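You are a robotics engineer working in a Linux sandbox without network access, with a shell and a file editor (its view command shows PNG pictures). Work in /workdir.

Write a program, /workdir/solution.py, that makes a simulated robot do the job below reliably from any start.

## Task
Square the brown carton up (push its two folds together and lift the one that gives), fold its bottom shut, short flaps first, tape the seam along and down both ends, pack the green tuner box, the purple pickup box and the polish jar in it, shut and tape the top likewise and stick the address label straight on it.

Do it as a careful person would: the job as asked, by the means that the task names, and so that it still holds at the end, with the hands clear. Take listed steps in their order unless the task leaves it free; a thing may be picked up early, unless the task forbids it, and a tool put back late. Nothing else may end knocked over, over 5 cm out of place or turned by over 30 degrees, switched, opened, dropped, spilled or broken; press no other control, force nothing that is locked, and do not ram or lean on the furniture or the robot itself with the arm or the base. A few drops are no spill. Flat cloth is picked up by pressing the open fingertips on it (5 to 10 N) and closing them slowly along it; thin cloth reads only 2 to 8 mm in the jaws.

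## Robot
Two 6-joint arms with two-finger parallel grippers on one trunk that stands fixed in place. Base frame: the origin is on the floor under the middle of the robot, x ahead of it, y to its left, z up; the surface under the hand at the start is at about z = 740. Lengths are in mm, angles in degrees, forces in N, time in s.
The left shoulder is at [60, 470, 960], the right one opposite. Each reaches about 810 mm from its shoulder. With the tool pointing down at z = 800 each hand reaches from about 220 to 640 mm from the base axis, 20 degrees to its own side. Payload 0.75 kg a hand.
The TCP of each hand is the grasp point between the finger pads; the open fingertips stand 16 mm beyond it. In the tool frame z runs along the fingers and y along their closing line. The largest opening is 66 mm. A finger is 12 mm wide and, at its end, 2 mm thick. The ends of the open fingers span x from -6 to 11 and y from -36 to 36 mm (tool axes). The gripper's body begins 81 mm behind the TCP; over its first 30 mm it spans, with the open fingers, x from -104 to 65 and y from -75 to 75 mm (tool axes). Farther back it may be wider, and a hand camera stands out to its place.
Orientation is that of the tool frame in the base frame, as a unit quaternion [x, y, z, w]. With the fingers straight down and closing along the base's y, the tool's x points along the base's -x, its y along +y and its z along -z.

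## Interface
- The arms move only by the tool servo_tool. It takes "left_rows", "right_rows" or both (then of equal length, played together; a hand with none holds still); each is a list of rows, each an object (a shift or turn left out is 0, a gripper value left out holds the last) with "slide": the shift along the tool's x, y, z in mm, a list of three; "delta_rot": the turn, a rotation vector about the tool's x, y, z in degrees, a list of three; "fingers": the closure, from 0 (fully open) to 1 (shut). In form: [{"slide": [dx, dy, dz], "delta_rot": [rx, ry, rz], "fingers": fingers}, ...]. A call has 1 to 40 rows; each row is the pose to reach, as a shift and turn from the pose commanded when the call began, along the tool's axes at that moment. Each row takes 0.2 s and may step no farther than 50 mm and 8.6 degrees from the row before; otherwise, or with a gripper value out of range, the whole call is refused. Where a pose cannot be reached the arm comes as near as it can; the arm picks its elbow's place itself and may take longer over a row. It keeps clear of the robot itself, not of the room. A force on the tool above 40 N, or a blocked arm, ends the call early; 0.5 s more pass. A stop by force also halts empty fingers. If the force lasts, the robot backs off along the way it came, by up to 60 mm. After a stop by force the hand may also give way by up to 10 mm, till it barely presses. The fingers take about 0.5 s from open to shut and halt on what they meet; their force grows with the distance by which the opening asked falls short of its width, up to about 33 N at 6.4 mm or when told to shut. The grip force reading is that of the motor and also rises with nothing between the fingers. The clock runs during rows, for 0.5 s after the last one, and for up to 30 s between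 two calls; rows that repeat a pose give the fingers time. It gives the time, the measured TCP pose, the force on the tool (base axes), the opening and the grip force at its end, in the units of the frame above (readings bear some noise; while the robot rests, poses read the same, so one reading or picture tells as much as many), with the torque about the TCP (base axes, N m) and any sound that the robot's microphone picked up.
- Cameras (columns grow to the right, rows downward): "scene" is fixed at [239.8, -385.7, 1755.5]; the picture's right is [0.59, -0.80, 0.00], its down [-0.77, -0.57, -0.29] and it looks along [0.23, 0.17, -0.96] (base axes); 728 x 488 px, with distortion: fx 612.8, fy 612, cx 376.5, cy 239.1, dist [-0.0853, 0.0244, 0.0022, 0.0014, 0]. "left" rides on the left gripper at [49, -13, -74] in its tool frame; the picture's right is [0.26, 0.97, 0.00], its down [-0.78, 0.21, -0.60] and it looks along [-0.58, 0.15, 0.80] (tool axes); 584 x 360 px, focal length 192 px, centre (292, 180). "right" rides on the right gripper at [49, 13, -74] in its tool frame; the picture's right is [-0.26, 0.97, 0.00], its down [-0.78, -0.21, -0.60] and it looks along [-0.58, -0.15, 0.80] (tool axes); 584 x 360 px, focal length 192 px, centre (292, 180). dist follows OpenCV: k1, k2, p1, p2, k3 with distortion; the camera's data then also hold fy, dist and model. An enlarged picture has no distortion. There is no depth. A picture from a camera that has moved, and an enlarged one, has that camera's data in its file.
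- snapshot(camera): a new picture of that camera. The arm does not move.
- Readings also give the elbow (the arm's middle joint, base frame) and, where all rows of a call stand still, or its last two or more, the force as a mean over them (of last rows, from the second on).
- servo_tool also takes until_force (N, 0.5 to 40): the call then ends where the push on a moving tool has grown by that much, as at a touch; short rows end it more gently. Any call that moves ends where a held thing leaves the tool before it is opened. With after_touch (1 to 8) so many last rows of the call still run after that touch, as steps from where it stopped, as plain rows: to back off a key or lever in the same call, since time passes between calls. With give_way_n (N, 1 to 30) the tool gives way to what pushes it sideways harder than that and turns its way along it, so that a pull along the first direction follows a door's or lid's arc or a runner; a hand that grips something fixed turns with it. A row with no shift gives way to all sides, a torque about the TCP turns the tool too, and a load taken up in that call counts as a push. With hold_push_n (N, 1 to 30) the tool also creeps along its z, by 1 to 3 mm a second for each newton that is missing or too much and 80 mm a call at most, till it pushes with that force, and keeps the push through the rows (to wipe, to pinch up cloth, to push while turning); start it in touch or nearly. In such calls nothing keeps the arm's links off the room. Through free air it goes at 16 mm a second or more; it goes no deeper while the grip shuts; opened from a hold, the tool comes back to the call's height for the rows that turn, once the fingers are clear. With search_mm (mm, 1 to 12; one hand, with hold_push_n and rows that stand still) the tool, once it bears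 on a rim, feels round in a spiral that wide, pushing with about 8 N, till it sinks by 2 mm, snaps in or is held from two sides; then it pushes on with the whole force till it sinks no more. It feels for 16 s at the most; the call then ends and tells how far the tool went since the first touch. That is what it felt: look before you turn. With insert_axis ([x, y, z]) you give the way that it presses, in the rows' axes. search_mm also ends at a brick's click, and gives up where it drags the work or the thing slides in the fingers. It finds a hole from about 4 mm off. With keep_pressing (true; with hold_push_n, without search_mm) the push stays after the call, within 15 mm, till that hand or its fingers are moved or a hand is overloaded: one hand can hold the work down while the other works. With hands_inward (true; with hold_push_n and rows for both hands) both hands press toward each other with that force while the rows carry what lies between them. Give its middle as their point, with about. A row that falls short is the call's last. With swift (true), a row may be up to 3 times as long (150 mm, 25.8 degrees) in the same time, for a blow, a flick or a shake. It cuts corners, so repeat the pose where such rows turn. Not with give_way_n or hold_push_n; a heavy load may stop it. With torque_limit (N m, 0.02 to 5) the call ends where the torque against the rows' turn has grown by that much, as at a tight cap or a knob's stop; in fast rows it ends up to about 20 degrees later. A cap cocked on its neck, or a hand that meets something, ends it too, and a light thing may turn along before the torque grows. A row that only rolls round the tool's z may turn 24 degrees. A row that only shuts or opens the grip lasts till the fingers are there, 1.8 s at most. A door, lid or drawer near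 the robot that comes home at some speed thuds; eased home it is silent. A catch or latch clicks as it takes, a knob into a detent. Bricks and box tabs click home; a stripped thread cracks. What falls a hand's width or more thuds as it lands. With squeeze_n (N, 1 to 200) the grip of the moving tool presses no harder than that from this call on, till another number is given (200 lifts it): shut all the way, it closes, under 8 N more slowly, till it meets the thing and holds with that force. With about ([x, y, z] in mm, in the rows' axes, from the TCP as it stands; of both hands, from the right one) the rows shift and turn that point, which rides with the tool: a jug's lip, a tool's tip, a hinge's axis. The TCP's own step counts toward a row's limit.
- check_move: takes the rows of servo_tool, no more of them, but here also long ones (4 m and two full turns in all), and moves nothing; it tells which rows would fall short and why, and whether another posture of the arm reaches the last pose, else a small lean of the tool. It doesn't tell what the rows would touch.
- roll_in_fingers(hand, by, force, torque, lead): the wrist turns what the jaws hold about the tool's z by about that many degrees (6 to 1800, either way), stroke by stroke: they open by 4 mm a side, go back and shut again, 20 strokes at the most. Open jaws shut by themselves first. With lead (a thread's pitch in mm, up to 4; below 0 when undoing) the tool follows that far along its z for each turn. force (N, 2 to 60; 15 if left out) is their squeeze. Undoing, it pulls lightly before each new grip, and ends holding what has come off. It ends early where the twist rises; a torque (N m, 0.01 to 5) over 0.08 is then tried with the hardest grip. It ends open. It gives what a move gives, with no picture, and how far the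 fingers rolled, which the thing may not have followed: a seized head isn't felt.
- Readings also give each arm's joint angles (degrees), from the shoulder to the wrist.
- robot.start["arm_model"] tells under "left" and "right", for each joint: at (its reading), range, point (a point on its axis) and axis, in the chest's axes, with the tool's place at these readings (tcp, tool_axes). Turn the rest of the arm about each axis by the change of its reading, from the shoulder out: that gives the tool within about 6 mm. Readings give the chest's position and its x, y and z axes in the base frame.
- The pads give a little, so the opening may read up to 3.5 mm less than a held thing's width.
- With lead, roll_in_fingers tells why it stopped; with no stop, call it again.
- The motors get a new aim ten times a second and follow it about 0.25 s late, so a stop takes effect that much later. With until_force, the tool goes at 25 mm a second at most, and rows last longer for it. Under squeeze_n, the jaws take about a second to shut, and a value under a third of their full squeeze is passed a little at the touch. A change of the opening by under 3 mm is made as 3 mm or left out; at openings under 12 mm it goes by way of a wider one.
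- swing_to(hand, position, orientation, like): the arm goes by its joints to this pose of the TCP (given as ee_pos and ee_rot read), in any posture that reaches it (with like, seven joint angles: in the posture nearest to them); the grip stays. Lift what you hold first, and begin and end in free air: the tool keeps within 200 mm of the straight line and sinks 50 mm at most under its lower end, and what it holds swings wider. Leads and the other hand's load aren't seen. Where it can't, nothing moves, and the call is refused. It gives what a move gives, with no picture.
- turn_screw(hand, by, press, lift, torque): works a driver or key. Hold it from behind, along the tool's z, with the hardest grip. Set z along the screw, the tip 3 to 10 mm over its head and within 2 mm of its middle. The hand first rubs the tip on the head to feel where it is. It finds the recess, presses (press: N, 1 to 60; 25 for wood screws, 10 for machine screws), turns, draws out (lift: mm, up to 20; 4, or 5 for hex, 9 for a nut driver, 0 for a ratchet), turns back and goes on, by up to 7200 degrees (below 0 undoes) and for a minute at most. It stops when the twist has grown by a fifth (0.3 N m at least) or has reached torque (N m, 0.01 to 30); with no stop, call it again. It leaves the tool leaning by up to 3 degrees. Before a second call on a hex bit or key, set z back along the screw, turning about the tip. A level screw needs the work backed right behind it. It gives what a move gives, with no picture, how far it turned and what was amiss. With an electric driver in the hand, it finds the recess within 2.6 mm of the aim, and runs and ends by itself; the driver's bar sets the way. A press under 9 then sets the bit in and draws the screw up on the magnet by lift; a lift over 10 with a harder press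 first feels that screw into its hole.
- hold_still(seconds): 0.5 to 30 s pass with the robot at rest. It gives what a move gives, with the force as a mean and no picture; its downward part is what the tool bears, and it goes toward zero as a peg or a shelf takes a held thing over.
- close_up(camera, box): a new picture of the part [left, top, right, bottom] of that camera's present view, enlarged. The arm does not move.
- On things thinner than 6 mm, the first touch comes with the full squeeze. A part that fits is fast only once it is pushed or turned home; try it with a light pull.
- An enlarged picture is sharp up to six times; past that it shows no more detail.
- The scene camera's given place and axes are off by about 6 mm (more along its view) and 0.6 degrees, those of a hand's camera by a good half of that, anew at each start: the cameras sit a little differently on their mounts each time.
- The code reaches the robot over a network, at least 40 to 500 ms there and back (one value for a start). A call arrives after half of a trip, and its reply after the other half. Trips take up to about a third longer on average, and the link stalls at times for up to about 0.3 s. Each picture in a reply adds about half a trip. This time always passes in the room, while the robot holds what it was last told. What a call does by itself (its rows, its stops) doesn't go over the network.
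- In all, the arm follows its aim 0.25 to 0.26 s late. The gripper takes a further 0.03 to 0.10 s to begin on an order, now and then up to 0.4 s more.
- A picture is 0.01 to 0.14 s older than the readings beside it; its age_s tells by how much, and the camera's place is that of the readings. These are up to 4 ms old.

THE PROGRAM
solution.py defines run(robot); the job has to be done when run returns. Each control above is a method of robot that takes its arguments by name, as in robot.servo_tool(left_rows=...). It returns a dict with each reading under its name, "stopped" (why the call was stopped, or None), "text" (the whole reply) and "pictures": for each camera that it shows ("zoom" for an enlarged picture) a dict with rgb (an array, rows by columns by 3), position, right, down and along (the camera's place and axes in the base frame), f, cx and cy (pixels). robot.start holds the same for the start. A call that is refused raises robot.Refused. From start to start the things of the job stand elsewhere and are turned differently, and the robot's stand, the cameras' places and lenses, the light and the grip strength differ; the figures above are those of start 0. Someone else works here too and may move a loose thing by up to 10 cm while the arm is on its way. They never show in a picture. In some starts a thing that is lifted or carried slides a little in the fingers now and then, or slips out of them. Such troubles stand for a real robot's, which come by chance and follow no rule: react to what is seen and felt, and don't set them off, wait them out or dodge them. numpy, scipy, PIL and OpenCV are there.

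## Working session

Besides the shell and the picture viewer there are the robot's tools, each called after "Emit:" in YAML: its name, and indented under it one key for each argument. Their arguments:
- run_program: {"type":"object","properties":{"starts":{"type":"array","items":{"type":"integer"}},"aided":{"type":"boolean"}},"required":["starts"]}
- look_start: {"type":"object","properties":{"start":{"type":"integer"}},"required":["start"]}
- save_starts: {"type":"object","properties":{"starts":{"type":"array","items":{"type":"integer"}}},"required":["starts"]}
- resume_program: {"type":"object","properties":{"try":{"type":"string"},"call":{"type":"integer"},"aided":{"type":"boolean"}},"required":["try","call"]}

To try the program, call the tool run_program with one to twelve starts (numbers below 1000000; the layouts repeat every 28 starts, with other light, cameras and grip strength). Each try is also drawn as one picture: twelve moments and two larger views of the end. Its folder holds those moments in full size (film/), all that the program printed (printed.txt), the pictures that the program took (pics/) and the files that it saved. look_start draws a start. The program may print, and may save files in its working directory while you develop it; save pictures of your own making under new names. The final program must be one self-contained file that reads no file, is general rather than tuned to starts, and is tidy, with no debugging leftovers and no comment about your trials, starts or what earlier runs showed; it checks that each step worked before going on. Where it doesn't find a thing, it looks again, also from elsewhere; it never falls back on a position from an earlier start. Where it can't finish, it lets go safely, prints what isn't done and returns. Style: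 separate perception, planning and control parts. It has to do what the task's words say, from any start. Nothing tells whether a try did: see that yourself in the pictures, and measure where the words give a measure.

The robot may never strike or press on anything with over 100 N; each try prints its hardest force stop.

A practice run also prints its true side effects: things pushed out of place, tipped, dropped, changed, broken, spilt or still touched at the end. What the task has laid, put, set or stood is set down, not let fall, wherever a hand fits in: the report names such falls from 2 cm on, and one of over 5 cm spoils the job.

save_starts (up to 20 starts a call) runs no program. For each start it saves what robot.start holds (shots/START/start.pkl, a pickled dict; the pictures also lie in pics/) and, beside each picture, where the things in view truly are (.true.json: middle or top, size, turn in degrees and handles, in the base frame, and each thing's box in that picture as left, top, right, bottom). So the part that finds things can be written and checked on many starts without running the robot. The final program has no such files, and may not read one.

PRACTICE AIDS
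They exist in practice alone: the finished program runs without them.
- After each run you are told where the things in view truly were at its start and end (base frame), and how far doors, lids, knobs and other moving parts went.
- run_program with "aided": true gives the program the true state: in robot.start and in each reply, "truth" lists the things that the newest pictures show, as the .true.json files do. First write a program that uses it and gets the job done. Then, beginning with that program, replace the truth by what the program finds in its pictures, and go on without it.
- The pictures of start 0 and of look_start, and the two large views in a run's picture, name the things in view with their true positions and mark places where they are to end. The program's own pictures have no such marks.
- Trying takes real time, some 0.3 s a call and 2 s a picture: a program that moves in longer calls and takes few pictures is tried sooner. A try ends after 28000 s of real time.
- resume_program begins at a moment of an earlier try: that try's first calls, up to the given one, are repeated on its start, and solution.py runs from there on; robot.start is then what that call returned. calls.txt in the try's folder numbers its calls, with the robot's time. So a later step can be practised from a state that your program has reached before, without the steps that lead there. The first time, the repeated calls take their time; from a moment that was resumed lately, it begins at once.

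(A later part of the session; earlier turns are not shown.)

Emit:
run_program:
  starts: [5,20,18,19,44,10,12,9]
  aided: true

```text
start 5: the program ran to its end; ended at 399 s after 207 calls; force stops 0; side effects: parts carton is still touched; pc pickup is still touched; pc tuners is still touched; pc polish is still touched; picture: runs/091_start5/film.png
truly, at the start (base frame, mm): brown carton middle [491.0, -70.0, 742.0], turned -85.0 degrees; green tuner box middle [544.0, 180.0, 757.0], turned -90.0 degrees; brown carton inside top [447.0, -73.0, 828.0], turned -85.0 degrees; purple pickup box middle [436.0, 155.0, 759.0], turned -22.0 degrees; polish jar middle [483.0, 323.0, 761.0], turned -119.0 degrees; address label middle [605.0, 245.0, 815.0], turned -111.0 degrees; brown carton left bottom flap middle [399.0, -42.0, 749.0], turned to 0.0 degrees (shut 90.0, open 0.0); brown carton front bottom flap middle [398.0, -77.0, 742.0], turned to 0.0 degrees (shut 90.0, open 0.0); brown carton left wall middle [488.0, -35.0, 749.0], turned to 2.0 degrees (shut 90.0, open 0.0); brown carton back bottom flap middle [412.0, -247.0, 752.0], turned to 0.0 degrees (shut 90.0, open 0.0); brown carton back wall middle [505.0, -239.0, 752.0], turned to 178.0 degrees (shut 90.0, open 0.0); brown carton left top flap middle [578.0, -27.0, 749.0], turned to 0.0 degrees (shut 90.0, open 0.0); brown carton front top flap middle [585.0, -62.0, 742.0], turned to 0.0 degrees (shut 90.0, open 0.0); label feeder middle [661.0, 224.0, 777.0], turned -111.0 degrees
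truly, at the end (base frame, mm): brown carton middle [189.0, -108.0, 808.0], turned -90.0 degrees; green tuner box middle [2.0, 83.0, 850.0], turned 179.0 degrees; brown carton inside top [245.0, -108.0, 888.0], turned -90.0 degrees; address label middle [605.0, 245.0, 815.0], turned -111.0 degrees; brown carton back wall middle [343.0, -108.0, 888.0], turned to 90.0 degrees (shut 90.0, open 0.0); brown carton back top flap middle [387.0, -108.0, 805.0], turned to -0.4 degrees (shut 90.0, open 0.0); brown carton right wall middle [266.0, -230.0, 848.0], turned to 90.0 degrees (shut 90.0, open 0.0); brown carton right top flap middle [307.0, -229.0, 769.0], turned to 0.8 degrees (shut 90.0, open 0.0); brown carton back bottom flap middle [292.0, -108.0, 966.0], turned to 12.4 degrees (shut 90.0, open 0.0); brown carton right bottom flap middle [240.0, -188.0, 897.0], turned to 78.6 degrees (shut 90.0, open 0.0); red tape gun middle [574.0, -442.0, 769.0], turned 9.0 degrees; brown carton left bottom flap middle [240.0, -29.0, 897.0], turned to 78.7 degrees (shut 90.0, open 0.0); brown carton left wall middle [266.0, 14.0, 848.0], turned to 89.9 degrees (shut 90.0, open 0.0); brown carton front top flap middle [233.0, -108.0, 725.0], turned to 0.6 degrees (shut 90.0, open 0.0); brown carton front bottom flap middle [145.0, -108.0, 891.0], turned to -1.3 degrees (shut 90.0, open 0.0)
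truly, parts that move: brown carton left bottom flap turns from 90 (shut) to 0 (open) degrees: 0 at the start, -0.1 to 112.8 on the way, 78.7 at the end; brown carton front bottom flap turns from 90 (shut) to 0 (open) degrees: 0 at the start, -2.1 to 2.4 on the way, -1.3 at the end; brown carton left wall turns from 90 (shut) to 0 (open) degrees: 2 at the start, 2 to 134.2 on the way, 89.9 at the end; brown carton back bottom flap turns from 90 (shut) to 0 (open) degrees: 0 at the start, -1.2 to 48.8 on the way, 12.4 at the end; brown carton back wall turns from 90 (shut) to 0 (open) degrees: 178 at the start, 45.8 to 178 on the way, 90 at the end; brown carton left top flap turns from 90 (shut) to 0 (open) degrees: 0 at the start, 0 to 2.3 on the way, 1.2 at the end; brown carton front top flap turns from 90 (shut) to 0 (open) degrees: 0 at the start, -6 to 1.9 on the way, 0.6 at the end; brown carton right bottom flap turns from 90 (shut) to 0 (open) degrees: -0 at the start, -1.2 to 108.4 on the way, 78.6 at the end
FAILED close_flaps Trouble('the carton is not to be seen')

start 20: the program ran to its end; ended at 1009 s after 582 calls; force stops 0; side effects: none; picture: runs/091_start20/film.png
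truly, at the start (base frame, mm): green tuner box middle [429.0, 22.0, 757.0], turned 112.0 degrees; brown carton inside top [433.0, -271.0, 828.0], turned -78.0 degrees; purple pickup box middle [557.0, 158.0, 759.0], turned -62.0 degrees; polish jar middle [395.0, 188.0, 761.0], turned -71.0 degrees; address label middle [573.0, 7.0, 815.0], turned -88.0 degrees; brown carton left bottom flap middle [381.0, -246.0, 749.0], turned to 0.0 degrees (shut 90.0, open 0.0); brown carton front bottom flap middle [385.0, -282.0, 742.0], turned to 0.0 degrees (shut 90.0, open 0.0); brown carton left wall middle [469.0, -227.0, 749.0], turned to 2.0 degrees (shut 90.0, open 0.0); brown carton back bottom flap middle [420.0, -448.0, 752.0], turned to 0.0 degrees (shut 90.0, open 0.0); brown carton back wall middle [512.0, -428.0, 752.0], turned to 178.0 degrees (shut 90.0, open 0.0); brown carton left top flap middle [557.0, -209.0, 749.0], turned to 0.0 degrees (shut 90.0, open 0.0); brown carton front top flap middle [568.0, -242.0, 742.0], turned to 0.0 degrees (shut 90.0, open 0.0); brown carton right bottom flap middle [431.0, -481.0, 745.0], turned to -0.0 degrees (shut 90.0, open 0.0); brown carton right wall middle [519.0, -462.0, 745.0], turned to 2.0 degrees (shut 90.0, open 0.0); brown carton back top flap middle [604.0, -408.0, 752.0], turned to 0.0 degrees (shut 90.0, open 0.0); brown carton right top flap middle [607.0, -443.0, 745.0], turned to -0.0 degrees (shut 90.0, open 0.0)
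truly, at the end (base frame, mm): brown carton middle [493.0, -165.0, 792.0], turned -57.0 degrees; address label middle [450.0, -180.0, 845.0], turned -150.0 degrees; brown carton left top flap middle [378.0, -147.0, 839.0], turned to 90.0 degrees (shut 90.0, open 0.0); brown carton right top flap middle [464.0, -279.0, 839.0], turned to 90.0 degrees (shut 90.0, open 0.0); brown carton left wall middle [354.0, -111.0, 792.0], turned to 89.6 degrees (shut 90.0, open 0.0); brown carton back top flap middle [385.0, -238.0, 843.0], turned to 90.0 degrees (shut 90.0, open 0.0); brown carton front top flap middle [457.0, -189.0, 843.0], turned to 90.2 degrees (shut 90.0, open 0.0); brown carton right wall middle [488.0, -315.0, 792.0], turned to 89.6 degrees (shut 90.0, open 0.0); brown carton back wall middle [349.0, -261.0, 792.0], turned to 90.4 degrees (shut 90.0, open 0.0); label feeder middle [633.0, 9.0, 777.0], turned -88.0 degrees; red tape gun middle [561.0, -636.0, 769.0], turned 3.0 degrees; brown carton right bottom flap middle [464.0, -279.0, 745.0], turned to 89.7 degrees (shut 90.0, open 0.0); brown carton back bottom flap middle [385.0, -238.0, 742.0], turned to 90.0 degrees (shut 90.0, open 0.0)
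truly, parts that move: brown carton left bottom flap turns from 90 (shut) to 0 (open) degrees: 0 at the start, -0.9 to 110.8 on the way, 89.7 at the end; brown carton front bottom flap turns from 90 (shut) to 0 (open) degrees: 0 at the start, -1.5 to 90.3 on the way, 90 at the end; brown carton left wall turns from 90 (shut) to 0 (open) degrees: 2 at the start, 2 to 135 on the way, 89.6 at the end; brown carton back bottom flap turns from 90 (shut) to 0 (open) degrees: 0 at the start, -1.1 to 90.3 on the way, 90 at the end; brown carton back wall turns from 90 (shut) to 0 (open) degrees: 178 at the start, 45 to 178 on the way, 90.4 at the end; brown carton left top flap turns from 90 (shut) to 0 (open) degrees: 0 at the start, -1.4 to 102.5 on the way, 90 at the end; brown carton front top flap turns from 90 (shut) to 0 (open) degrees: 0 at the start, -1.1 to 90.3 on the way, 90.2 at the end; brown carton right bottom flap turns from 90 (shut) to 0 (open) degrees: -0 at the start, -1.1 to 107.1 on the way, 89.7 at the end

start 18: the program ran to its end; ended at 1096 s after 613 calls; force stops 0; side effects: none; picture: runs/091_start18/film.png
truly, at the start (base frame, mm): brown carton middle [384.0, -204.0, 742.0], turned -89.0 degrees; green tuner box middle [342.0, 198.0, 757.0], turned -109.0 degrees; brown carton inside top [339.0, -205.0, 828.0], turned -89.0 degrees; purple pickup box middle [303.0, -5.0, 759.0], turned 116.0 degrees; polish jar middle [432.0, 168.0, 761.0], turned 179.0 degrees; address label middle [392.0, 16.0, 815.0], turned -101.0 degrees; brown carton back top flap middle [481.0, -372.0, 752.0], turned to 0.0 degrees (shut 90.0, open 0.0); brown carton back wall middle [387.0, -374.0, 752.0], turned to 178.0 degrees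 (shut 90.0, open 0.0); label feeder middle [451.0, 5.0, 777.0], turned -101.0 degrees; brown carton back bottom flap middle [293.0, -375.0, 752.0], turned to 0.0 degrees (shut 90.0, open 0.0); brown carton front top flap middle [478.0, -203.0, 742.0], turned to 0.0 degrees (shut 90.0, open 0.0); brown carton left top flap middle [473.0, -167.0, 749.0], turned to 0.0 degrees (shut 90.0, open 0.0); brown carton left bottom flap middle [294.0, -170.0, 749.0], turned to 0.0 degrees (shut 90.0, open 0.0); brown carton left wall middle [383.0, -169.0, 749.0], turned to 2.0 degrees (shut 90.0, open 0.0); brown carton front bottom flap middle [290.0, -206.0, 742.0], turned to 0.0 degrees (shut 90.0, open 0.0); leaflet middle [698.0, -178.0, 873.0], turned -90.0 degrees
truly, at the end (base frame, mm): brown carton middle [489.0, -184.0, 792.0], turned -55.0 degrees; address label middle [444.0, -200.0, 845.0], turned -145.0 degrees; label feeder middle [451.0, 5.0, 777.0], turned -101.0 degrees; brown carton left top flap middle [374.0, -171.0, 839.0], turned to 89.9 degrees (shut 90.0, open 0.0); brown carton right top flap middle [464.0, -300.0, 839.0], turned to 89.9 degrees (shut 90.0, open 0.0); brown carton left wall middle [348.0, -136.0, 792.0], turned to 88.7 degrees (shut 90.0, open 0.0); red tape gun middle [403.0, -659.0, 769.0], turned 15.0 degrees; brown carton back top flap middle [384.0, -262.0, 843.0], turned to 90.0 degrees (shut 90.0, open 0.0); brown carton front top flap middle [453.0, -209.0, 843.0], turned to 90.2 degrees (shut 90.0, open 0.0); brown carton right wall middle [490.0, -335.0, 792.0], turned to 88.7 degrees (shut 90.0, open 0.0); brown carton back wall middle [349.0, -287.0, 792.0], turned to 91.3 degrees (shut 90.0, open 0.0); brown carton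 front bottom flap middle [453.0, -209.0, 742.0], turned to 90.0 degrees (shut 90.0, open 0.0)
truly, parts that move: brown carton back top flap turns from 90 (shut) to 0 (open) degrees: 0 at the start, -1.3 to 90.3 on the way, 90 at the end; brown carton back wall turns from 90 (shut) to 0 (open) degrees: 178 at the start, 45 to 178 on the way, 91.3 at the end; brown carton back bottom flap turns from 90 (shut) to 0 (open) degrees: 0 at the start, -2 to 90.3 on the way, 90 at the end; brown carton front top flap turns from 90 (shut) to 0 (open) degrees: 0 at the start, -0.8 to 90.3 on the way, 90.2 at the end; brown carton left top flap turns from 90 (shut) to 0 (open) degrees: 0 at the start, 0 to 102.5 on the way, 89.9 at the end; brown carton left bottom flap turns from 90 (shut) to 0 (open) degrees: 0 at the start, -0.6 to 114.4 on the way, 89.7 at the end; brown carton left wall turns from 90 (shut) to 0 (open) degrees: 2 at the start, 2 to 135 on the way, 88.7 at the end; brown carton front bottom flap turns from 90 (shut) to 0 (open) degrees: 0 at the start, -2.2 to 90.3 on the way, 90 at the end

start 19: the program ran to its end; ended at 1034 s after 579 calls; force stops 0; side effects: none; picture: runs/091_start19/film.png
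truly, at the start (base frame, mm): brown carton middle [318.0, -164.0, 742.0], turned -70.0 degrees; green tuner box middle [387.0, 226.0, 757.0], turned 53.0 degrees; brown carton inside top [276.0, -179.0, 828.0], turned -70.0 degrees; purple pickup box middle [331.0, 44.0, 759.0], turned 92.0 degrees; polish jar middle [281.0, 309.0, 761.0], turned -52.0 degrees; address label middle [410.0, 50.0, 815.0], turned -73.0 degrees; label feeder middle [467.0, 68.0, 777.0], turned -73.0 degrees; brown carton left top flap middle [390.0, -100.0, 749.0], turned to 0.0 degrees (shut 90.0, open 0.0); brown carton back wall middle [376.0, -323.0, 752.0], turned to 178.0 degrees (shut 90.0, open 0.0); brown carton left wall middle [306.0, -131.0, 749.0], turned to 2.0 degrees (shut 90.0, open 0.0); brown carton back top flap middle [464.0, -291.0, 752.0], turned to 0.0 degrees (shut 90.0, open 0.0); brown carton front top flap middle [406.0, -132.0, 742.0], turned to 0.0 degrees (shut 90.0, open 0.0); brown carton back bottom flap middle [288.0, -356.0, 752.0], turned to 0.0 degrees (shut 90.0, open 0.0); brown carton front bottom flap middle [230.0, -196.0, 742.0], turned to 0.0 degrees (shut 90.0, open 0.0); brown carton left bottom flap middle [221.0, -162.0, 749.0], turned to 0.0 degrees (shut 90.0, open 0.0); leaflet middle [698.0, -129.0, 873.0], turned -102.0 degrees
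truly, at the end (base frame, mm): brown carton middle [453.0, -128.0, 792.0], turned -49.0 degrees; address label middle [426.0, -158.0, 845.0], turned -139.0 degrees; brown carton left top flap middle [340.0, -127.0, 839.0], turned to 89.9 degrees (shut 90.0, open 0.0); label feeder middle [467.0, 68.0, 777.0], turned -73.0 degrees; brown carton right top flap middle [441.0, -248.0, 839.0], turned to 89.9 degrees (shut 90.0, open 0.0); brown carton back top flap middle [359.0, -219.0, 843.0], turned to 90.0 degrees (shut 90.0, open 0.0); brown carton left wall middle [310.0, -96.0, 792.0], turned to 87.7 degrees (shut 90.0, open 0.0); brown carton front top flap middle [421.0, -157.0, 843.0], turned to 90.2 degrees (shut 90.0, open 0.0); brown carton right wall middle [470.0, -280.0, 792.0], turned to 87.7 degrees (shut 90.0, open 0.0); brown carton back wall middle [327.0, -247.0, 792.0], turned to 92.3 degrees (shut 90.0, open 0.0); red tape gun middle [472.0, -616.0, 769.0], turned 15.0 degrees
truly, parts that move: brown carton left top flap turns from 90 (shut) to 0 (open) degrees: 0 at the start, -0.3 to 102.5 on the way, 89.9 at the end; brown carton back wall turns from 90 (shut) to 0 (open) degrees: 178 at the start, 45 to 178 on the way, 92.3 at the end; brown carton left wall turns from 90 (shut) to 0 (open) degrees: 2 at the start, 2 to 135 on the way, 87.7 at the end; brown carton back top flap turns from 90 (shut) to 0 (open) degrees: 0 at the start, -0.8 to 90.3 on the way, 90 at the end; brown carton front top flap turns from 90 (shut) to 0 (open) degrees: 0 at the start, -0.8 to 90.3 on the way, 90.2 at the end; brown carton back bottom flap turns from 90 (shut) to 0 (open) degrees: 0 at the start, -2.2 to 90.3 on the way, 90 at the end; brown carton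 front bottom flap turns from 90 (shut) to 0 (open) degrees: 0 at the start, -1.5 to 90.3 on the way, 90 at the end; brown carton left bottom flap turns from 90 (shut) to 0 (open) degrees: 0 at the start, -0.4 to 115.9 on the way, 89.7 at the end

start 44: the program ran to its end; ended at 1124 s after 662 calls; force stops 0; side effects: pc gun is still touched; picture: runs/091_start44/film.png
truly, at the start (base frame, mm): brown carton middle [358.0, -65.0, 742.0], turned -89.0 degrees; green tuner box middle [417.0, 122.0, 757.0], turned 1.0 degrees; brown carton inside top [313.0, -65.0, 828.0], turned -89.0 degrees; purple pickup box middle [308.0, 157.0, 759.0], turned -82.0 degrees; polish jar middle [442.0, 275.0, 761.0], turned -12.0 degrees; address label middle [557.0, 112.0, 815.0], turned -81.0 degrees; brown carton left wall middle [357.0, -30.0, 749.0], turned to 2.0 degrees (shut 90.0, open 0.0); brown carton left bottom flap middle [267.0, -31.0, 749.0], turned to 0.0 degrees (shut 90.0, open 0.0); brown carton front bottom flap middle [264.0, -66.0, 742.0], turned to 0.0 degrees (shut 90.0, open 0.0); brown carton back wall middle [359.0, -235.0, 752.0], turned to 178.0 degrees (shut 90.0, open 0.0); brown carton left top flap middle [447.0, -29.0, 749.0], turned to 0.0 degrees (shut 90.0, open 0.0); brown carton front top flap middle [451.0, -64.0, 742.0], turned to 0.0 degrees (shut 90.0, open 0.0); brown carton back bottom flap middle [266.0, -236.0, 752.0], turned to 0.0 degrees (shut 90.0, open 0.0); brown carton back top flap middle [453.0, -234.0, 752.0], turned to 0.0 degrees (shut 90.0, open 0.0); label feeder middle [616.0, 122.0, 777.0], turned -81.0 degrees
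truly, at the end (base frame, mm): brown carton middle [511.0, -158.0, 792.0], turned -57.0 degrees; address label middle [557.0, 112.0, 815.0], turned -81.0 degrees; red tape gun middle [621.0, -459.0, 926.0], turned 91.0 degrees; brown carton right wall middle [507.0, -310.0, 792.0], turned to 87.7 degrees (shut 90.0, open 0.0); brown carton right top flap middle [482.0, -275.0, 839.0], turned to 90.0 degrees (shut 90.0, open 0.0); brown carton right bottom flap middle [482.0, -275.0, 745.0], turned to 89.7 degrees (shut 90.0, open 0.0); brown carton left top flap middle [398.0, -142.0, 839.0], turned to 90.0 degrees (shut 90.0, open 0.0); leaflet middle [797.0, -229.0, 873.0], turned -94.0 degrees; brown carton back top flap middle [405.0, -235.0, 843.0], turned to 90.2 degrees (shut 90.0, open 0.0); brown carton front top flap middle [475.0, -182.0, 843.0], turned to 90.2 degrees (shut 90.0, open 0.0); brown carton left wall middle [373.0, -107.0, 792.0], turned to 87.7 degrees (shut 90.0, open 0.0); brown carton back wall middle [369.0, -259.0, 792.0], turned to 92.3 degrees (shut 90.0, open 0.0); label feeder middle [616.0, 122.0, 777.0], turned -81.0 degrees
truly, parts that move: brown carton left wall turns from 90 (shut) to 0 (open) degrees: 2 at the start, 2 to 135 on the way, 87.7 at the end; brown carton left bottom flap turns from 90 (shut) to 0 (open) degrees: 0 at the start, -1 to 127 on the way, 89.7 at the end; brown carton front bottom flap turns from 90 (shut) to 0 (open) degrees: 0 at the start, -1.4 to 90.3 on the way, 90 at the end; brown carton back wall turns from 90 (shut) to 0 (open) degrees: 178 at the start, 45 to 178 on the way, 92.3 at the end; brown carton left top flap turns from 90 (shut) to 0 (open) degrees: 0 at the start, -0.4 to 101.6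 on the way, 90 at the end; brown carton front top flap turns from 90 (shut) to 0 (open) degrees: 0 at the start, -1.3 to 90.3 on the way, 90.2 at the end; brown carton back bottom flap turns from 90 (shut) to 0 (open) degrees: 0 at the start, -0.7 to 90.3 on the way, 90 at the end; brown carton back top flap turns from 90 (shut) to 0 (open) degrees: 0 at the start, -1.1 to 90.3 on the way, 90.2 at the end
  return _methods._mean(a, axis=axis, dtype=dtype,
  ret = um.true_divide(
FAILED tape Trouble('no way to look')

start 10: the program ran to its end; ended at 1065 s after 586 calls; force stops 0; side effects: none; picture: runs/091_start10/film.png
truly, at the start (base frame, mm): brown carton middle [427.0, -159.0, 742.0], turned -72.0 degrees; green tuner box middle [531.0, 81.0, 757.0], turned -4.0 degrees; brown carton inside top [385.0, -173.0, 828.0], turned -72.0 degrees; purple pickup box middle [401.0, 140.0, 759.0], turned 166.0 degrees; polish jar middle [440.0, 247.0, 761.0], turned 124.0 degrees; address label middle [507.0, 205.0, 815.0], turned -96.0 degrees; brown carton left bottom flap middle [331.0, -154.0, 749.0], turned to 0.0 degrees (shut 90.0, open 0.0); brown carton left wall middle [416.0, -126.0, 749.0], turned to 2.0 degrees (shut 90.0, open 0.0); brown carton front bottom flap middle [338.0, -189.0, 742.0], turned to 0.0 degrees (shut 90.0, open 0.0); brown carton left top flap middle [502.0, -98.0, 749.0], turned to 0.0 degrees (shut 90.0, open 0.0); brown carton front top flap middle [517.0, -130.0, 742.0], turned to 0.0 degrees (shut 90.0, open 0.0); brown carton back wall middle [481.0, -320.0, 752.0], turned to 178.0 degrees (shut 90.0, open 0.0); brown carton back bottom flap middle [392.0, -350.0, 752.0], turned to 0.0 degrees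 (shut 90.0, open 0.0); brown carton right bottom flap middle [407.0, -382.0, 745.0], turned to -0.0 degrees (shut 90.0, open 0.0); brown carton right wall middle [492.0, -354.0, 745.0], turned to 2.0 degrees (shut 90.0, open 0.0); brown carton back top flap middle [570.0, -291.0, 752.0], turned to 0.0 degrees (shut 90.0, open 0.0)
truly, at the end (base frame, mm): brown carton middle [505.0, -155.0, 792.0], turned -56.0 degrees; polish jar middle [468.0, -253.0, 768.0], turned -12.0 degrees; address label middle [472.0, -182.0, 845.0], turned -147.0 degrees; brown carton left top flap middle [392.0, -140.0, 839.0], turned to 89.9 degrees (shut 90.0, open 0.0); brown carton right top flap middle [478.0, -272.0, 839.0], turned to 89.9 degrees (shut 90.0, open 0.0); brown carton left wall middle [366.0, -105.0, 792.0], turned to 87.8 degrees (shut 90.0, open 0.0); brown carton back top flap middle [400.0, -233.0, 843.0], turned to 90.0 degrees (shut 90.0, open 0.0); brown carton front top flap middle [469.0, -179.0, 843.0], turned to 90.2 degrees (shut 90.0, open 0.0); red tape gun middle [541.0, -478.0, 769.0], turned 11.0 degrees; brown carton right wall middle [503.0, -307.0, 792.0], turned to 87.8 degrees (shut 90.0, open 0.0); brown carton back wall middle [365.0, -257.0, 792.0], turned to 92.2 degrees (shut 90.0, open 0.0); label feeder middle [567.0, 199.0, 777.0], turned -96.0 degrees; brown carton right bottom flap middle [478.0, -272.0, 745.0], turned to 89.7 degrees (shut 90.0, open 0.0); brown carton back bottom flap middle [400.0, -233.0, 742.0], turned to 90.0 degrees (shut 90.0, open 0.0)
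truly, parts that move: brown carton left bottom flap turns from 90 (shut) to 0 (open) degrees: 0 at the start, -0.6 to 114.7 on the way, 89.7 at the end; brown carton left wall turns from 90 (shut) to 0 (open) degrees: 2 at the start, 2 to 135 on the way, 87.8 at the end; brown carton front bottom flap turns from 90 (shut) to 0 (open) degrees: 0 at the start, -0.7 to 90.3 on the way, 90 at the end; brown carton left top flap turns from 90 (shut) to 0 (open) degrees: 0 at the start, 0 to 100.7 on the way, 89.9 at the end; brown carton front top flap turns from 90 (shut) to 0 (open) degrees: 0 at the start, -1.5 to 90.3 on the way, 90.2 at the end; brown carton back wall turns from 90 (shut) to 0 (open) degrees: 178 at the start, 45 to 178 on the way, 92.2 at the end; brown carton back bottom flap turns from 90 (shut) to 0 (open) degrees: 0 at the start, -1.3 to 90.3 on the way, 90 at the end; brown carton right bottom flap turns from 90 (shut) to 0 (open) degrees: -0 at the start, -0.6 to 115.3 on the way, 89.7 at the end

start 12: the program ran to its end; ended at 599 s after 298 calls; force stops 0; side effects: pc gun is still touched; pc pickup is still touched; pc tuners is still touched; pc polish is still touched; picture: runs/091_start12/film.png
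truly, at the start (base frame, mm): brown carton middle [415.0, -204.0, 742.0], turned -97.0 degrees; green tuner box middle [304.0, 134.0, 757.0], turned -65.0 degrees; brown carton inside top [371.0, -199.0, 828.0], turned -97.0 degrees; purple pickup box middle [341.0, 10.0, 759.0], turned -11.0 degrees; polish jar middle [473.0, 264.0, 761.0], turned -149.0 degrees; address label middle [459.0, 62.0, 815.0], turned -57.0 degrees; brown carton left bottom flap middle [330.0, -158.0, 749.0], turned to 0.0 degrees (shut 90.0, open 0.0); brown carton left wall middle [419.0, -169.0, 749.0], turned to 2.0 degrees (shut 90.0, open 0.0); brown carton front bottom flap middle [322.0, -193.0, 742.0], turned to 0.0 degrees (shut 90.0, open 0.0); brown carton left top flap middle [509.0, -180.0, 749.0], turned to 0.0 degrees (shut 90.0, open 0.0); brown carton back bottom flap middle [301.0, -361.0, 752.0], turned to 0.0 degrees (shut 90.0, open 0.0); brown carton front top flap middle [508.0, -216.0, 742.0], turned to 0.0 degrees (shut 90.0, open 0.0); brown carton back wall middle [394.0, -373.0, 752.0], turned to 178.0 degrees (shut 90.0, open 0.0); brown carton back top flap middle [488.0, -384.0, 752.0], turned to 0.0 degrees (shut 90.0, open 0.0); label feeder middle [510.0, 95.0, 777.0], turned -57.0 degrees
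truly, at the end (base frame, mm): brown carton middle [321.0, -246.0, 876.0], turned -50.0 degrees; green tuner box middle [10.0, -78.0, 850.0], turned 0.0 degrees; brown carton inside top [387.0, -191.0, 921.0], turned -50.0 degrees; purple pickup box middle [9.0, 82.0, 852.0], turned 179.0 degrees; polish jar middle [8.0, -1.0, 854.0], turned -149.0 degrees; address label middle [459.0, 62.0, 815.0], turned -57.0 degrees; red tape gun middle [588.0, -424.0, 1001.0], turned 103.0 degrees; brown carton right wall middle [467.0, -286.0, 876.0], turned to 88.4 degrees (shut 90.0, open 0.0); brown carton right bottom flap middle [440.0, -252.0, 923.0], turned to 90.0 degrees (shut 90.0, open 0.0); brown carton right top flap middle [467.0, -286.0, 786.0], turned to 0.4 degrees (shut 90.0, open 0.0); brown carton left bottom flap middle [338.0, -133.0, 923.0], turned to 90.0 degrees (shut 90.0, open 0.0); brown carton left wall middle [311.0, -99.0, 876.0], turned to 88.4 degrees (shut 90.0, open 0.0); brown carton back bottom flap middle [424.0, -166.0, 927.0], turned to 90.3 degrees (shut 90.0, open 0.0); brown carton front bottom flap middle [354.0, -219.0, 927.0], turned to 90.2 degrees (shut 90.0, open 0.0); brown carton back wall middle [457.0, -138.0, 876.0], turned to 91.6 degrees (shut 90.0, open 0.0); brown carton left top flap middle [311.0, -98.0, 786.0], turned to -0.6 degrees (shut 90.0, open 0.0)
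truly, parts that move: brown carton left bottom flap turns from 90 (shut) to 0 (open) degrees: 0 at the start, -4.4 to 115.4 on the way, 90 at the end; brown carton left wall turns from 90 (shut) to 0 (open) degrees: 2 at the start, 2 to 135 on the way, 88.4 at the end; brown carton front bottom flap turns from 90 (shut) to 0 (open) degrees: 0 at the start, -2.4 to 90.3 on the way, 90.2 at the end; brown carton left top flap turns from 90 (shut) to 0 (open) degrees: 0 at the start, -0.7 to 0 on the way, -0.6 at the end; brown carton back bottom flap turns from 90 (shut) to 0 (open) degrees: 0 at the start, -1.7 to 90.3 on the way, 90.3 at the end; brown carton front top flap turns from 90 (shut) to 0 (open) degrees: 0 at the start, 0 to 18.4 on the way, 6.2 at the end; brown carton back wall turns from 90 (shut) to 0 (open) degrees: 178 at the start, 45 to 178 on the way, 91.6 at the end; brown carton back top flap turns from 90 (shut) to 0 (open) degrees: 0 at the start, -1.5 to 2.9 on the way, 1.9 at the end
FAILED tape Trouble('no way to look')

start 9: the program ran to its end; ended at 1054 s after 595 calls; force stops 0; side effects: none; picture: runs/091_start9/film.png
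truly, at the start (base frame, mm): green tuner box middle [419.0, 119.0, 757.0], turned -80.0 degrees; brown carton inside top [440.0, -117.0, 828.0], turned -101.0 degrees; purple pickup box middle [321.0, 153.0, 759.0], turned 137.0 degrees; polish jar middle [367.0, 254.0, 761.0], turned 178.0 degrees; address label middle [516.0, 75.0, 815.0], turned -90.0 degrees; brown carton left bottom flap middle [402.0, -74.0, 749.0], turned to 0.0 degrees (shut 90.0, open 0.0); brown carton front bottom flap middle [392.0, -108.0, 742.0], turned to 0.0 degrees (shut 90.0, open 0.0); brown carton back bottom flap middle [360.0, -275.0, 752.0], turned to 0.0 degrees (shut 90.0, open 0.0); brown carton left wall middle [490.0, -91.0, 749.0], turned to 2.0 degrees (shut 90.0, open 0.0); brown carton back wall middle [452.0, -292.0, 752.0], turned to 178.0 degrees (shut 90.0, open 0.0); label feeder middle [576.0, 75.0, 777.0], turned -90.0 degrees; brown carton left top flap middle [579.0, -108.0, 749.0], turned to 0.0 degrees (shut 90.0, open 0.0); brown carton front top flap middle [576.0, -143.0, 742.0], turned to 0.0 degrees (shut 90.0, open 0.0)
truly, at the end (base frame, mm): brown carton middle [506.0, -158.0, 792.0], turned -56.0 degrees; address label middle [462.0, -174.0, 845.0], turned -148.0 degrees; brown carton left top flap middle [393.0, -143.0, 839.0], turned to 90.0 degrees (shut 90.0, open 0.0); brown carton right top flap middle [478.0, -275.0, 839.0], turned to 90.0 degrees (shut 90.0, open 0.0); brown carton left wall middle [367.0, -108.0, 792.0], turned to 87.7 degrees (shut 90.0, open 0.0); red tape gun middle [480.0, -593.0, 769.0], turned 5.0 degrees; brown carton back top flap middle [401.0, -236.0, 843.0], turned to 90.0 degrees (shut 90.0, open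 0.0); brown carton front top flap middle [470.0, -182.0, 843.0], turned to 90.2 degrees (shut 90.0, open 0.0); label feeder middle [576.0, 75.0, 777.0], turned -90.0 degrees; brown carton right wall middle [504.0, -310.0, 792.0], turned to 87.7 degrees (shut 90.0, open 0.0); brown carton back wall middle [365.0, -261.0, 792.0], turned to 92.3 degrees (shut 90.0, open 0.0)
truly, parts that move: brown carton left bottom flap turns from 90 (shut) to 0 (open) degrees: 0 at the start, -0.5 to 118.2 on the way, 89.7 at the end; brown carton front bottom flap turns from 90 (shut) to 0 (open) degrees: 0 at the start, -0.8 to 90.3 on the way, 90 at the end; brown carton back bottom flap turns from 90 (shut) to 0 (open) degrees: 0 at the start, -2.5 to 90.3 on the way, 90 at the end; brown carton left wall turns from 90 (shut) to 0 (open) degrees: 2 at the start, 2 to 135 on the way, 87.7 at the end; brown carton back wall turns from 90 (shut) to 0 (open) degrees: 178 at the start, 45 to 178 on the way, 92.3 at the end; brown carton left top flap turns from 90 (shut) to 0 (open) degrees: 0 at the start, -0.3 to 102.5 on the way, 90 at the end; brown carton front top flap turns from 90 (shut) to 0 (open) degrees: 0 at the start, -1.8 to 90.3 on the way, 90.2 at the end; brown carton back top flap turns from 90 (shut) to 0 (open) degrees: 0 at the start, -1.1 to 90.3 on the way, 90 at the end
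```

```bash
cd /workdir; for s in 20 18 19 10 9; do echo == $s; grep -E "TAPE|LOST|BLOCKED|   !|label #|thud" runs/091_start$s/log.txt | cut -c1-150; done; echo ==== 5; tail -22 runs/091_start5/log.txt | cut -c1-170
```

```text
== 20
  TAPE True R 53,62,61,61,67,69,67,6,-2 L 64,65,65,60,67,59,59,2,0 T min 53
  TAPE True R 45,45,46,43,42,44,45,41,40 L 61,59,64,57,55,53,50,48,47 T min 53
   label #544 0,-3,1,0,-1,0 0.95 at 579,11,815 3 [573.0, 7.0, 815.0] -88.0 0
   label #554 0,0,0,0,0,0 0.00 at 579,11,815 3 [448.0, -183.0, 928.0] -149.0 28
   label #563 -2,-3,-2,0,1,-1 0.97 at 458,-184,876 -54 [449.0, -187.0, 872.0] -149.0 27
   label #579 0,1,-1,1,0,-2 0.95 at 456,-179,846 -57 [450.0, -180.0, 845.0] -150.0 0
== 18
   !71 stopped in row 7 (left hand): the held thing left the tool; the commanded pose is now the measured one
  TAPE True R 35,36,34,35,38,35,33,5,-1 L 76,75,75,71,74,74,62,2,2 T min 55
  TAPE True R 36,36,36,32,32,33,31,37,36 L 59,61,58,56,57,53,53,48,44 T min 56
   label #575 -2,-4,1,0,-1,0 0.91 at 392,18,815 -10 [392.0, 16.0, 815.0] -101.0 0
   label #585 0,0,0,0,0,0 0.00 at 392,18,815 -10 [445.0, -203.0, 929.0] -145.0 36
   label #594 1,-1,-2,0,1,0 0.91 at 449,-206,873 -55 [449.0, -207.0, 871.0] -145.0 36
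   label #610 -3,0,-1,0,0,0 1.00 at 445,-202,846 -55 [444.0, -200.0, 845.0] -145.0 0
== 19
  TAPE True R 39,38,41,42,38,37,31,1,0 L 65,66,63,61,63,61,51,0,2 T min 56
  TAPE True R 37,35,33,35,33,39,39,37,36 L 63,65,63,58,58,54,53,48,45 T min 57
   label #541 -1,-2,0,0,0,0 1.00 at 413,52,815 17 [410.0, 50.0, 815.0] -73.0 0
   label #551 0,0,0,0,0,0 0.00 at 413,52,815 17 [418.0, -165.0, 926.0] -139.0 46
   label #560 1,-2,-1,0,1,1 0.96 at 430,-168,876 -49 [429.0, -170.0, 873.0] -139.0 46
   label #576 -2,4,-1,1,0,0 1.00 at 425,-162,846 -49 [426.0, -158.0, 845.0] -139.0 0
== 10
  TAPE True R 68,72,67,65,69,76,76,2,3 L 67,67,67,66,67,66,66,3,0 T min 58
  TAPE True R 47,32,31,31,35,38,35,35,33 L 65,62,58,58,55,55,53,47,44 T min 56
   label #543 -1,-1,0,0,0,0 0.32 at 505,207,815 -6 [507.0, 205.0, 815.0] -96.0 0
   label #549 -1,0,0,0,0,0 0.32 at 505,206,815 -6 [507.0, 205.0, 815.0] -96.0 0
   label #558 0,0,0,0,0,0 0.00 at 505,206,815 -6 [468.0, -187.0, 930.0] -146.0 36
   label #567 0,-4,-1,1,2,1 0.71 at 473,-186,871 -56 [473.0, -189.0, 869.0] -146.0 36
   label #583 -2,3,-2,0,0,0 1.00 at 469,-183,846 -56 [472.0, -182.0, 845.0] -147.0 0
== 9
  TAPE True R 40,39,40,46,40,43,36,-2,1 L 62,64,64,63,63,63,60,7,0 T min 58
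  TAPE True R 45,40,36,37,35,36,39,39,37 L 57,56,54,51,50,49,46,46,45 T min 57
   label #557 0,-3,0,0,-1,0 0.94 at 510,74,815 0 [516.0, 75.0, 815.0] -90.0 0
   label #567 0,0,0,0,0,0 0.00 at 510,74,815 0 [456.0, -180.0, 928.0] -150.0 14
   label #576 2,-3,-1,0,-2,-1 0.73 at 451,-184,873 -55 [458.0, -184.0, 870.0] -150.0 13
   label #592 -1,7,-1,1,0,-1 1.00 at 449,-181,846 -58 [462.0, -174.0, 845.0] -148.0 0
==== 5
[fold_right] #145 t=313 | R 433,-220,1041 lag 2,-1,2 F 2,1,-6 w 55
     ~  C 310,-241,877 y-62.0 t90; wall 86; Blrfb 0,50,0,0
plan hold the carton (-30 -45 180) 0.0
   see #150 0.82 397,-194,30,87,2,-2,50,1 err 7,9,1,1
   follow #158 0.85 395,-195,29,87,2,-2,50,1 err 7,9,1,0
   press l 0,0,4 8
[fold_left] #165 t=345 | L 429,-87,923 lag 0,0,4 F 1,0,7 w 40
     ~  C 314,-253,876 y-60.0 t90; wall 88; Blrfb 108,50,-1,0; Tlrfb 0,0,1,0
   follow #172 0.56 395,-195,29,87,100,-2,50,1 err 11,8,-3,-1
   press r 1,2,1 7
   follow #177 0.93 396,-190,37,90,100,-2,100,1 err 7,11,0,1
[pin_right] #177 t=356 | R 399,-288,918 lag 1,2,1 F 2,1,9 w 0
     ~  C 317,-253,876 y-53.0 t90; wall 89; Blrfb 111,103,-1,0; Tlrfb 1,0,1,0
   follow #185 0.51 396,-190,37,90,92,0,92,50 err 15,1,-3,2
   press r 4,3,13 13
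   press r 2,3,17 13
[fold_back] #193 t=384 | L 331,-32,1017 lag -1,-1,4 F 2,0,-6 w 27 | R 468,-246,912 lag 3,3,17 F 13,1,-5 w 0
     ~  C 237,-54,833 y-100.0 t50; wall 90; Blrfb 82,79,-1,15; Tlrfb 1,0,0,0
   see #206 0.00 0.34 0.00 0.14 0.00 0.22 396,-190,37,90,90,0,90,90 err 118,-82,37,0
FAILED close_flaps #206 Trouble('the carton is not to be seen') see_carton:1829 < see:2593 < take_flap:1974 < fold_front:2125 < g:2603
     ~ end C 189,-108,808 y-90.0 t62; wall 90; Blrfb 78,78,-1,12
[end] #207 t=396 | L 317,-5,1168 lag -1,0,1 F -8,16,-15 w 46 q 61,20,43,1,86,-2 | R 467,-247,914 lag 3,3,15 F 8,0,-4 w 0
```

```bash
cd /workdir; echo ==== 12; sed -n '/close_flaps done/,$p' runs/091_start12/log.txt | cut -c1-170;  echo ==== 44; tail -42 runs/091_start44/log.txt | cut -c1-170
```

```text
==== 12
     ~ close_flaps done #226 t=441 cpu 10: C 320,-247,876 y-50.0 t90; wall 88; Blrfb 90,90,90,90; Tlrfb 0,0,-,2
   see #230 0.86 388,-192,40,89,90,90,90,90 err -1,-1,0,1
plan steady the carton (55 130 40 0) 0.4
plan reach the tape gun 5 0.2
[take_gun] #237 t=471 | R 599,-413,1033 lag 1,-3,1 F -12,3,-4 w 22
     ~  C 320,-246,876 y-50.0 t90; wall 88; Blrfb 90,-,90,90; Tlrfb 0,0,6,2
   gunfit 1,0,-1 0,-13,0 0.63
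  gun #243 U0 -135,0,-45 phi -43 lag 0,0,-1 w 22
  gun #244 U0 -127,-2,-42 phi -44 lag -7,3,-2 w 22
  gun #245 U8 -132,0,-41 phi -44 lag -3,0,-3 w 22 rip
  gun #246 U8 -126,0,13 phi -44 lag -7,0,-6 w 23 rip
  gun #247 U8 -83,-2,22 phi -16 lag -10,4,3 w 22
  gun #248 U8 -71,2,17 phi -13 lag -6,0,2 w 22 snap rip
  gun #249 U8 21,3,14 phi -12 lag -2,-2,3 w 22 rip rip rip
[steady] #253 t=499 | L 401,-113,937 lag 2,0,-2 F 11,-12,22 w 0
     ~  C 321,-246,876 y-50.0 t90; wall 88; Blrfb 90,-,90,90; Tlrfb 0,-,6,2
  gun #255 U0 55,4,13 phi -5 lag -5,-2,5 w 22 rip
   follow #258 0.81 388,-191,41,88,90,90,90,90 err -2,0,1,-1
  gun #259 U0 119,5,10 phi 48 lag -1,-4,-1 w 22 rip rip
  gun #260 U0 123,4,9 phi 48 lag -2,-4,0 w 22
  gun #261 U0 129,4,8 phi 48 lag -4,-5,1 w 22
  gun #262 U0 137,6,1 phi 47 lag -6,-5,7 w 22
  gun #263 U-2 144,2,-8 phi 55 lag -1,-2,-3 w 22
  gun #264 U-2 132,2,-10 phi 59 lag 6,-1,-5 w 22
  gun #265 U-2 126,2,-46 phi 56 lag 9,1,1 w 23
  gun #266 U-6 131,2,-14 phi 59 lag 7,1,-1 w 23 rip
  gun #267 U-6 131,2,-14 phi 59 lag 7,1,-1 w 23
  gun #268 U-6 130,3,-48 phi 56 lag 6,0,1 w 23 rip
  gun #269 U-6 130,2,-49 phi 44 lag 5,1,3 w 23 snap
plan reach the tape gun 0 0.1
[put] #278 t=549 | R 419,-621,855 lag 2,-1,0 F -2,-1,-8 w 53
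   see #284 0.81 388,-189,40,88,90,90,90,90 err -3,2,0,0
  TAPE False R 39,40,40,39,39,39,38,6,-1 L 95,96,92,91,94,94,59,4,1 T min 0
plan find room to work (400 -200 30) 1.0
plan steady the carton (55 130 40 0) 0.4
plan reach the tape gun 5 0.2
[take_gun] #295 t=597 | R 596,-416,1037 lag 0,0,-2 F -15,5,-7 w 22
     ~  C 321,-246,876 y-50.0 t90; wall 88; Blrfb 90,90,90,90
FAILED tape #297 Trouble('no way to look') best:1074 < best:2612 < look_at:1697 < see_gun:2190 < lay_tape:2305
     ~ end C 321,-246,876 y-50.0 t90; wall 88; Blrfb 90,90,90,90
[end] #298 t=599 | L 188,62,1120 lag 0,1,0 F 0,-3,0 w 0 | R 596,-415,1037 lag 1,-1,-3 F -14,4,-6 w 22
==== 44
plan reach the tape gun 5 0.3
[take_gun] #581 t=980 | R 616,-463,960 lag -3,-3,-8 F -14,5,-4 w 22
     ~  C 496,-169,792 y-56.0 t90; wall 87; Blrfb -,89,90,90; Tlrfb 90,90,90,90
   gunfit -3,0,2 0,-17,0 0.62
  gun #587 U0 -137,1,-47 phi -43 lag 0,-1,0 w 22
  gun #588 U0 -125,-2,-43 phi -44 lag -9,3,0 w 22
  gun #589 U8 -131,-1,-42 phi -44 lag -3,1,-2 w 22
  gun #590 U8 -124,-1,11 phi -43 lag -8,2,-5 w 22 rip
  gun #591 U8 -87,2,18 phi -16 lag -8,1,7 w 22
  gun #592 U8 -75,5,11 phi -13 lag -5,-2,7 w 22 snap rip
  gun #593 U8 15,6,9 phi -11 lag 2,-4,7 w 22 rip rip
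[steady] #597 t=1005 | L 439,-120,853 lag 3,1,1 F -3,3,17 w 0 q 45,59,51,66,47,-90
     ~  C 496,-169,792 y-56.0 t90; wall 87; Blrfb -,89,90,90; Tlrfb 90,90,90,90
  gun #599 U0 46,7,8 phi -4 lag 0,-4,10 w 22 rip
   follow #602 0.87 430,-216,34,93,90,92,90,92 err 9,0,0,5
  gun #603 U0 109,3,5 phi 50 lag 3,-2,8 w 22 rip rip
  gun #604 U0 114,3,5 phi 50 lag 2,-1,8 w 22
  gun #605 U0 117,2,5 phi 50 lag 3,-1,9 w 22
  gun #606 U0 122,1,4 phi 50 lag 2,-1,9 w 22
  gun #607 U0 129,6,-2 phi 50 lag 0,-3,14 w 22
  gun #608 U-10 140,-1,-8 phi 57 lag -1,-1,1 w 22 rip
  gun #609 U-10 128,1,-13 phi 61 lag 6,0,2 w 23 rip
  gun #610 U-18 123,1,-16 phi 62 lag 9,1,8 w 23
  gun #611 U-22 127,2,-17 phi 61 lag 6,0,7 w 23
  gun #612 U-22 124,2,-48 phi 58 lag 8,0,6 w 23 rip snap rip
  gun #613 U-22 125,3,-50 phi 46 lag 5,-1,7 w 23 snap
plan reach the tape gun 0 0.5
[put] #622 t=1044 | R 432,-547,864 lag -2,-1,-3 F 2,-2,-10 w 53
   see #628 0.92 442,-229,36,93,90,92,90,92 err 10,-1,0,5
  TAPE False R 2,2,-1,-2,6,24,30,32,34 L 82,78,77,76,73,75,72,54,49 T min 1
plan find room to work (440 -200 30) 1.2
plan slide the carton 0,0,122 0.0
   see #637 0.83 442,-228,36,93,90,93,90,92 err 9,0,0,5
   see #652 0.96 444,-205,34,93,89,94,90,92 err 9,-1,1,5
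plan find room to work (440 -200 30) 1.2
plan steady the carton (80 140 30 0) 0.9
plan reach the tape gun 5 0.4
[take_gun] #659 t=1122 | R 627,-452,958 lag 1,-1,-6 F -15,4,-4 w 22
     ~  C 511,-158,792 y-57.0 t90; wall 87; Blrfb -,89,-,-; Tlrfb 90,90,90,90
FAILED tape #661 Trouble('no way to look') best:1074 < best:2612 < look_at:1697 < see_gun:2190 < lay_tape:2305
     ~ end C 511,-158,792 y-57.0 t90; wall 87; Blrfb -,89,-,-; Tlrfb 90,90,90,90
[end] #662 t=1123 | L 408,46,1087 lag -1,0,2 F -1,1,0 w 0 | R 627,-452,958 lag 0,-1,-6 F -15,5,-4 w 22
```

```bash
cd /workdir; for s in 20 18 19 10 9 44; do echo == $s; grep -A7 gunfit runs/091_start$s/log.txt | grep -E "gunfit|phi -1[0-9]" | cut -c1-100; done; grep -n "TAPE_\|^ROLLER\|^GUN\|^STRIP\|^ON_ROLLER\|^HANDLE\|^ROLL " dev/plan.py dev/shape.py | cut -c1-260; sed -n '/^def gun_pose/,/^def plan_steadying/p' dev/plan.py
```

```text
== 20
   gunfit -2,0,1 1,-1,0 0.80
  gun #246 U6 -84,1,23 phi -16 lag -9,0,3 w 22
  gun #247 U6 -71,2,18 phi -14 lag -5,-1,1 w 22 rip
  gun #248 U6 23,5,14 phi -13 lag -3,-5,4 w 22 rip rip rip
   gunfit -1,1,2 1,-3,-1 0.65
  gun #498 U6 -82,1,20 phi -16 lag -11,3,6 w 22
  gun #499 U6 -70,3,15 phi -14 lag -7,-1,4 w 22 rip
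  gun #500 U6 23,7,13 phi -12 lag -4,-5,5 w 22 rip rip rip
== 18
   gunfit -3,0,2 -1,-4,0 0.54
  gun #275 U7 -84,-3,21 phi -17 lag -9,4,5 w 22 rip
  gun #276 U7 -75,0,14 phi -13 lag -5,2,4 w 22 rip
  gun #277 U7 19,3,12 phi -12 lag -1,-2,4 w 22 rip rip rip
   gunfit -5,0,1 0,-4,0 0.73
  gun #525 U0 -83,0,20 phi -16 lag -11,2,6 w 22
  gun #526 U0 -72,1,17 phi -13 lag -6,0,2 w 22 rip
  gun #527 U0 21,2,15 phi -12 lag -2,-2,2 w 22 rip rip
== 19
   gunfit -3,-1,-2 0,-13,-1 0.83
  gun #243 U0 -83,0,24 phi -17 lag -9,0,2 w 22
  gun #244 U0 -71,-1,20 phi -13 lag -7,-1,-1 w 22 rip
  gun #245 U0 18,1,17 phi -12 lag 2,-2,1 w 22 rip rip rip
   gunfit -2,-1,-4 1,-13,0 0.88
  gun #495 U0 -84,0,23 phi -16 lag -10,1,2 w 22
  gun #496 U0 -71,0,20 phi -13 lag -7,-1,-1 w 22 rip
  gun #497 U0 22,2,16 phi -12 lag -3,-2,1 w 22 rip rip rip
== 10
   gunfit -1,1,5 0,-2,0 0.89
  gun #250 U7 -85,0,20 phi -16 lag -8,2,5 w 22 rip
  gun #251 U7 -71,2,17 phi -14 lag -6,-1,3 w 22 rip
  gun #252 U7 22,5,14 phi -12 lag -2,-4,4 w 22 rip rip rip
   gunfit -3,1,1 1,-2,-1 0.72
  gun #499 U5 -84,2,20 phi -16 lag -9,1,6 w 22 rip
  gun #500 U5 -73,5,14 phi -13 lag -6,-2,4 w 22 rip
  gun #501 U5 20,6,13 phi -12 lag 0,-4,4 w 22 rip rip rip
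== 9
   gunfit -4,-2,-2 1,-2,-1 0.73
  gun #258 U0 -85,0,22 phi -16 lag -8,1,4 w 22
  gun #259 U0 -71,3,17 phi -14 lag -6,-2,2 w 22 rip
  gun #260 U0 21,4,14 phi -12 lag -1,-4,3 w 22 rip rip rip
   gunfit -5,-2,-1 1,-1,-1 0.74
  gun #511 U0 -82,1,21 phi -16 lag -11,2,5 w 22 rip
  gun #512 U0 -70,3,17 phi -13 lag -8,-1,2 w 22 rip
  gun #513 U0 21,4,15 phi -12 lag -1,-3,3 w 22 rip rip
== 44
   gunfit -4,0,1 0,-17,0 0.60
  gun #336 U8 -88,2,21 phi -16 lag -7,0,4 w 22
  gun #337 U8 -74,3,15 phi -13 lag -5,-1,4 w 22 rip
  gun #338 U8 16,4,11 phi -11 lag 1,-3,5 w 22 rip rip
   gunfit -3,0,2 0,-17,0 0.62
  gun #591 U8 -87,2,18 phi -16 lag -8,1,7 w 22
  gun #592 U8 -75,5,11 phi -13 lag -5,-2,7 w 22 snap rip
  gun #593 U8 15,6,9 phi -11 lag 2,-4,7 w 22 rip rip
dev/plan.py:307:GUN_WIDTH = 22.0
dev/plan.py:308:GUN_GRASP = pose((-80, -22.5, -3), ry(-38) @ np.diag([1.0, -1, -1]))
dev/plan.py:311:GUN_SHOWN = [(-185, -20, -30), (-195, 20, -12), (-175, 30, -40)]
dev/plan.py:312:TAPE_START = [(-165, -46, -43, 0, 0), (-150, -46, -43, 0, 0)]
dev/plan.py:313:TAPE_UP = [(-135.5, -46, -43, 6, 0), (-135.5, -22, -43, 7, 2), (-135.5, 2, -42, 7, 3)]
dev/plan.py:314:TAPE_AGAIN = [(-148, 2, -43, 0, 0), (-148, -46, -43, 0, 0)]
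dev/plan.py:315:TAPE_OVER = [(-134, 14, -38, 5, 4), (-130, 24, -30, 3, 4), (-115, 25, -20, 4, 1), (-100, 22, -14, 5, -2), (-82, 17, -12, 4, -8)]
dev/plan.py:316:TAPE_MIDDLE = [(-40, 17, -12, 3, -10), (20, 17, -12, 3, -10), (19, 17, -12, 0, -10)]
dev/plan.py:317:TAPE_ALONG = [(45, 17, -4, 3, -10), (75, 16, 18, 3, -10), (100, 14, 42, 2, -9), (112, 13, 50, 1, -9)]
dev/plan.py:318:TAPE_DOWN = [(139.5, -7, 57, 0, -2), (135.5, -13, 60, -8, -3), (135.5, -30, 60, -8, -3), (135.5, -46, 56, -8, -3)]
dev/plan.py:319:TAPE_CUT = [(136, -47, 44, -5, -3), (138, -52, 37, -4, -3), (138, -60, 37, -4, -3), (138, -67, 37, -4, -3), (139, -74, 39, -4, -3)]
dev/plan.py:320:TAPE_OFF = [(168, -15, 40), (168, 30, 40), (145, 75, 40)]
dev/plan.py:356:    return bent_strain(gun_path(carton.seam, TAPE_START[:1] + TAPE_OVER[1::2] + TAPE_MIDDLE[1:2] + TAPE_ALONG + TAPE_DOWN[::2] + TAPE_CUT[-1:]))
dev/plan.py:365:    path = gun_path(carton.seam, TAPE_MIDDLE[-1:] + TAPE_ALONG + TAPE_DOWN[::2] + TAPE_CUT[-1:])
dev/shape.py:108:HANDLE = cuboid((129, 18, 29), (-125, -24, 0))
dev/shape.py:109:ROLL = cylinder(52.5, -23, 25, 24) + (0, 1.5, 0)
dev/shape.py:110:ROLLER = vec(105.0, -63.5, 0)
dev/shape.py:111:ON_ROLLER = cylinder(12, -23, 25, 12) + ROLLER
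dev/shape.py:112:STRIP = np.array([(x, y, z) for x, y in ((47, 23), (46, 22), (95, -70), (94, -71)) for z in (-23, 25)], float)
dev/shape.py:113:GUN = np.vstack([cylinder(54, -29, 29, 8), lattice((94, 118), (-74, -38), (-29, 29)), lattice((-193, -130), (-33, -11), (-18, 18))])
def gun_pose(U, x, z, lean, grasp=GUN_GRASP):
    """The tool pose that has the gun's roller at a point by the seam, its handle leaning toward the left end."""
    down = -(ry(lean) @ Z)
    R = np.column_stack([down, np.cross(Y, down), Y])
    return U @ pose(vec(x, 0, z) - R @ ROLLER, R) @ grasp


def gun_path(U, rows, grasp=GUN_GRASP):
    return [gun_pose(U, *row[:3], grasp) for row in rows]


def bent_strain(path):
    """Where the right hand bears a weight or has to press, its elbow has to stay well bent."""
    path = path[:1] + route(path[0], path[1:], 60, 15)
    margin_left = ease('right', path)
    if margin_left <= 0:
        return 99.0
    return shortfall(margin_left, 20, 3) + shortfall(follow('right', path, postures('right', path[0])[0])[:, 2].min(), 62, 45)


def tape_cost(carton):
    return bent_strain(gun_path(carton.seam, TAPE_START[:1] + TAPE_OVER[1::2] + TAPE_MIDDLE[1:2] + TAPE_ALONG + TAPE_DOWN[::2] + TAPE_CUT[-1:]))


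def pressing_cost(carton):
    return bent_strain([high_pinch(carton.hinge('back'), (-97, -52, 180, -25), *row) for row in FLATTENING[::3] + TILTING[::2] + SHUTTING[-1:]])


def plan_steadying(carton, blocks):
```

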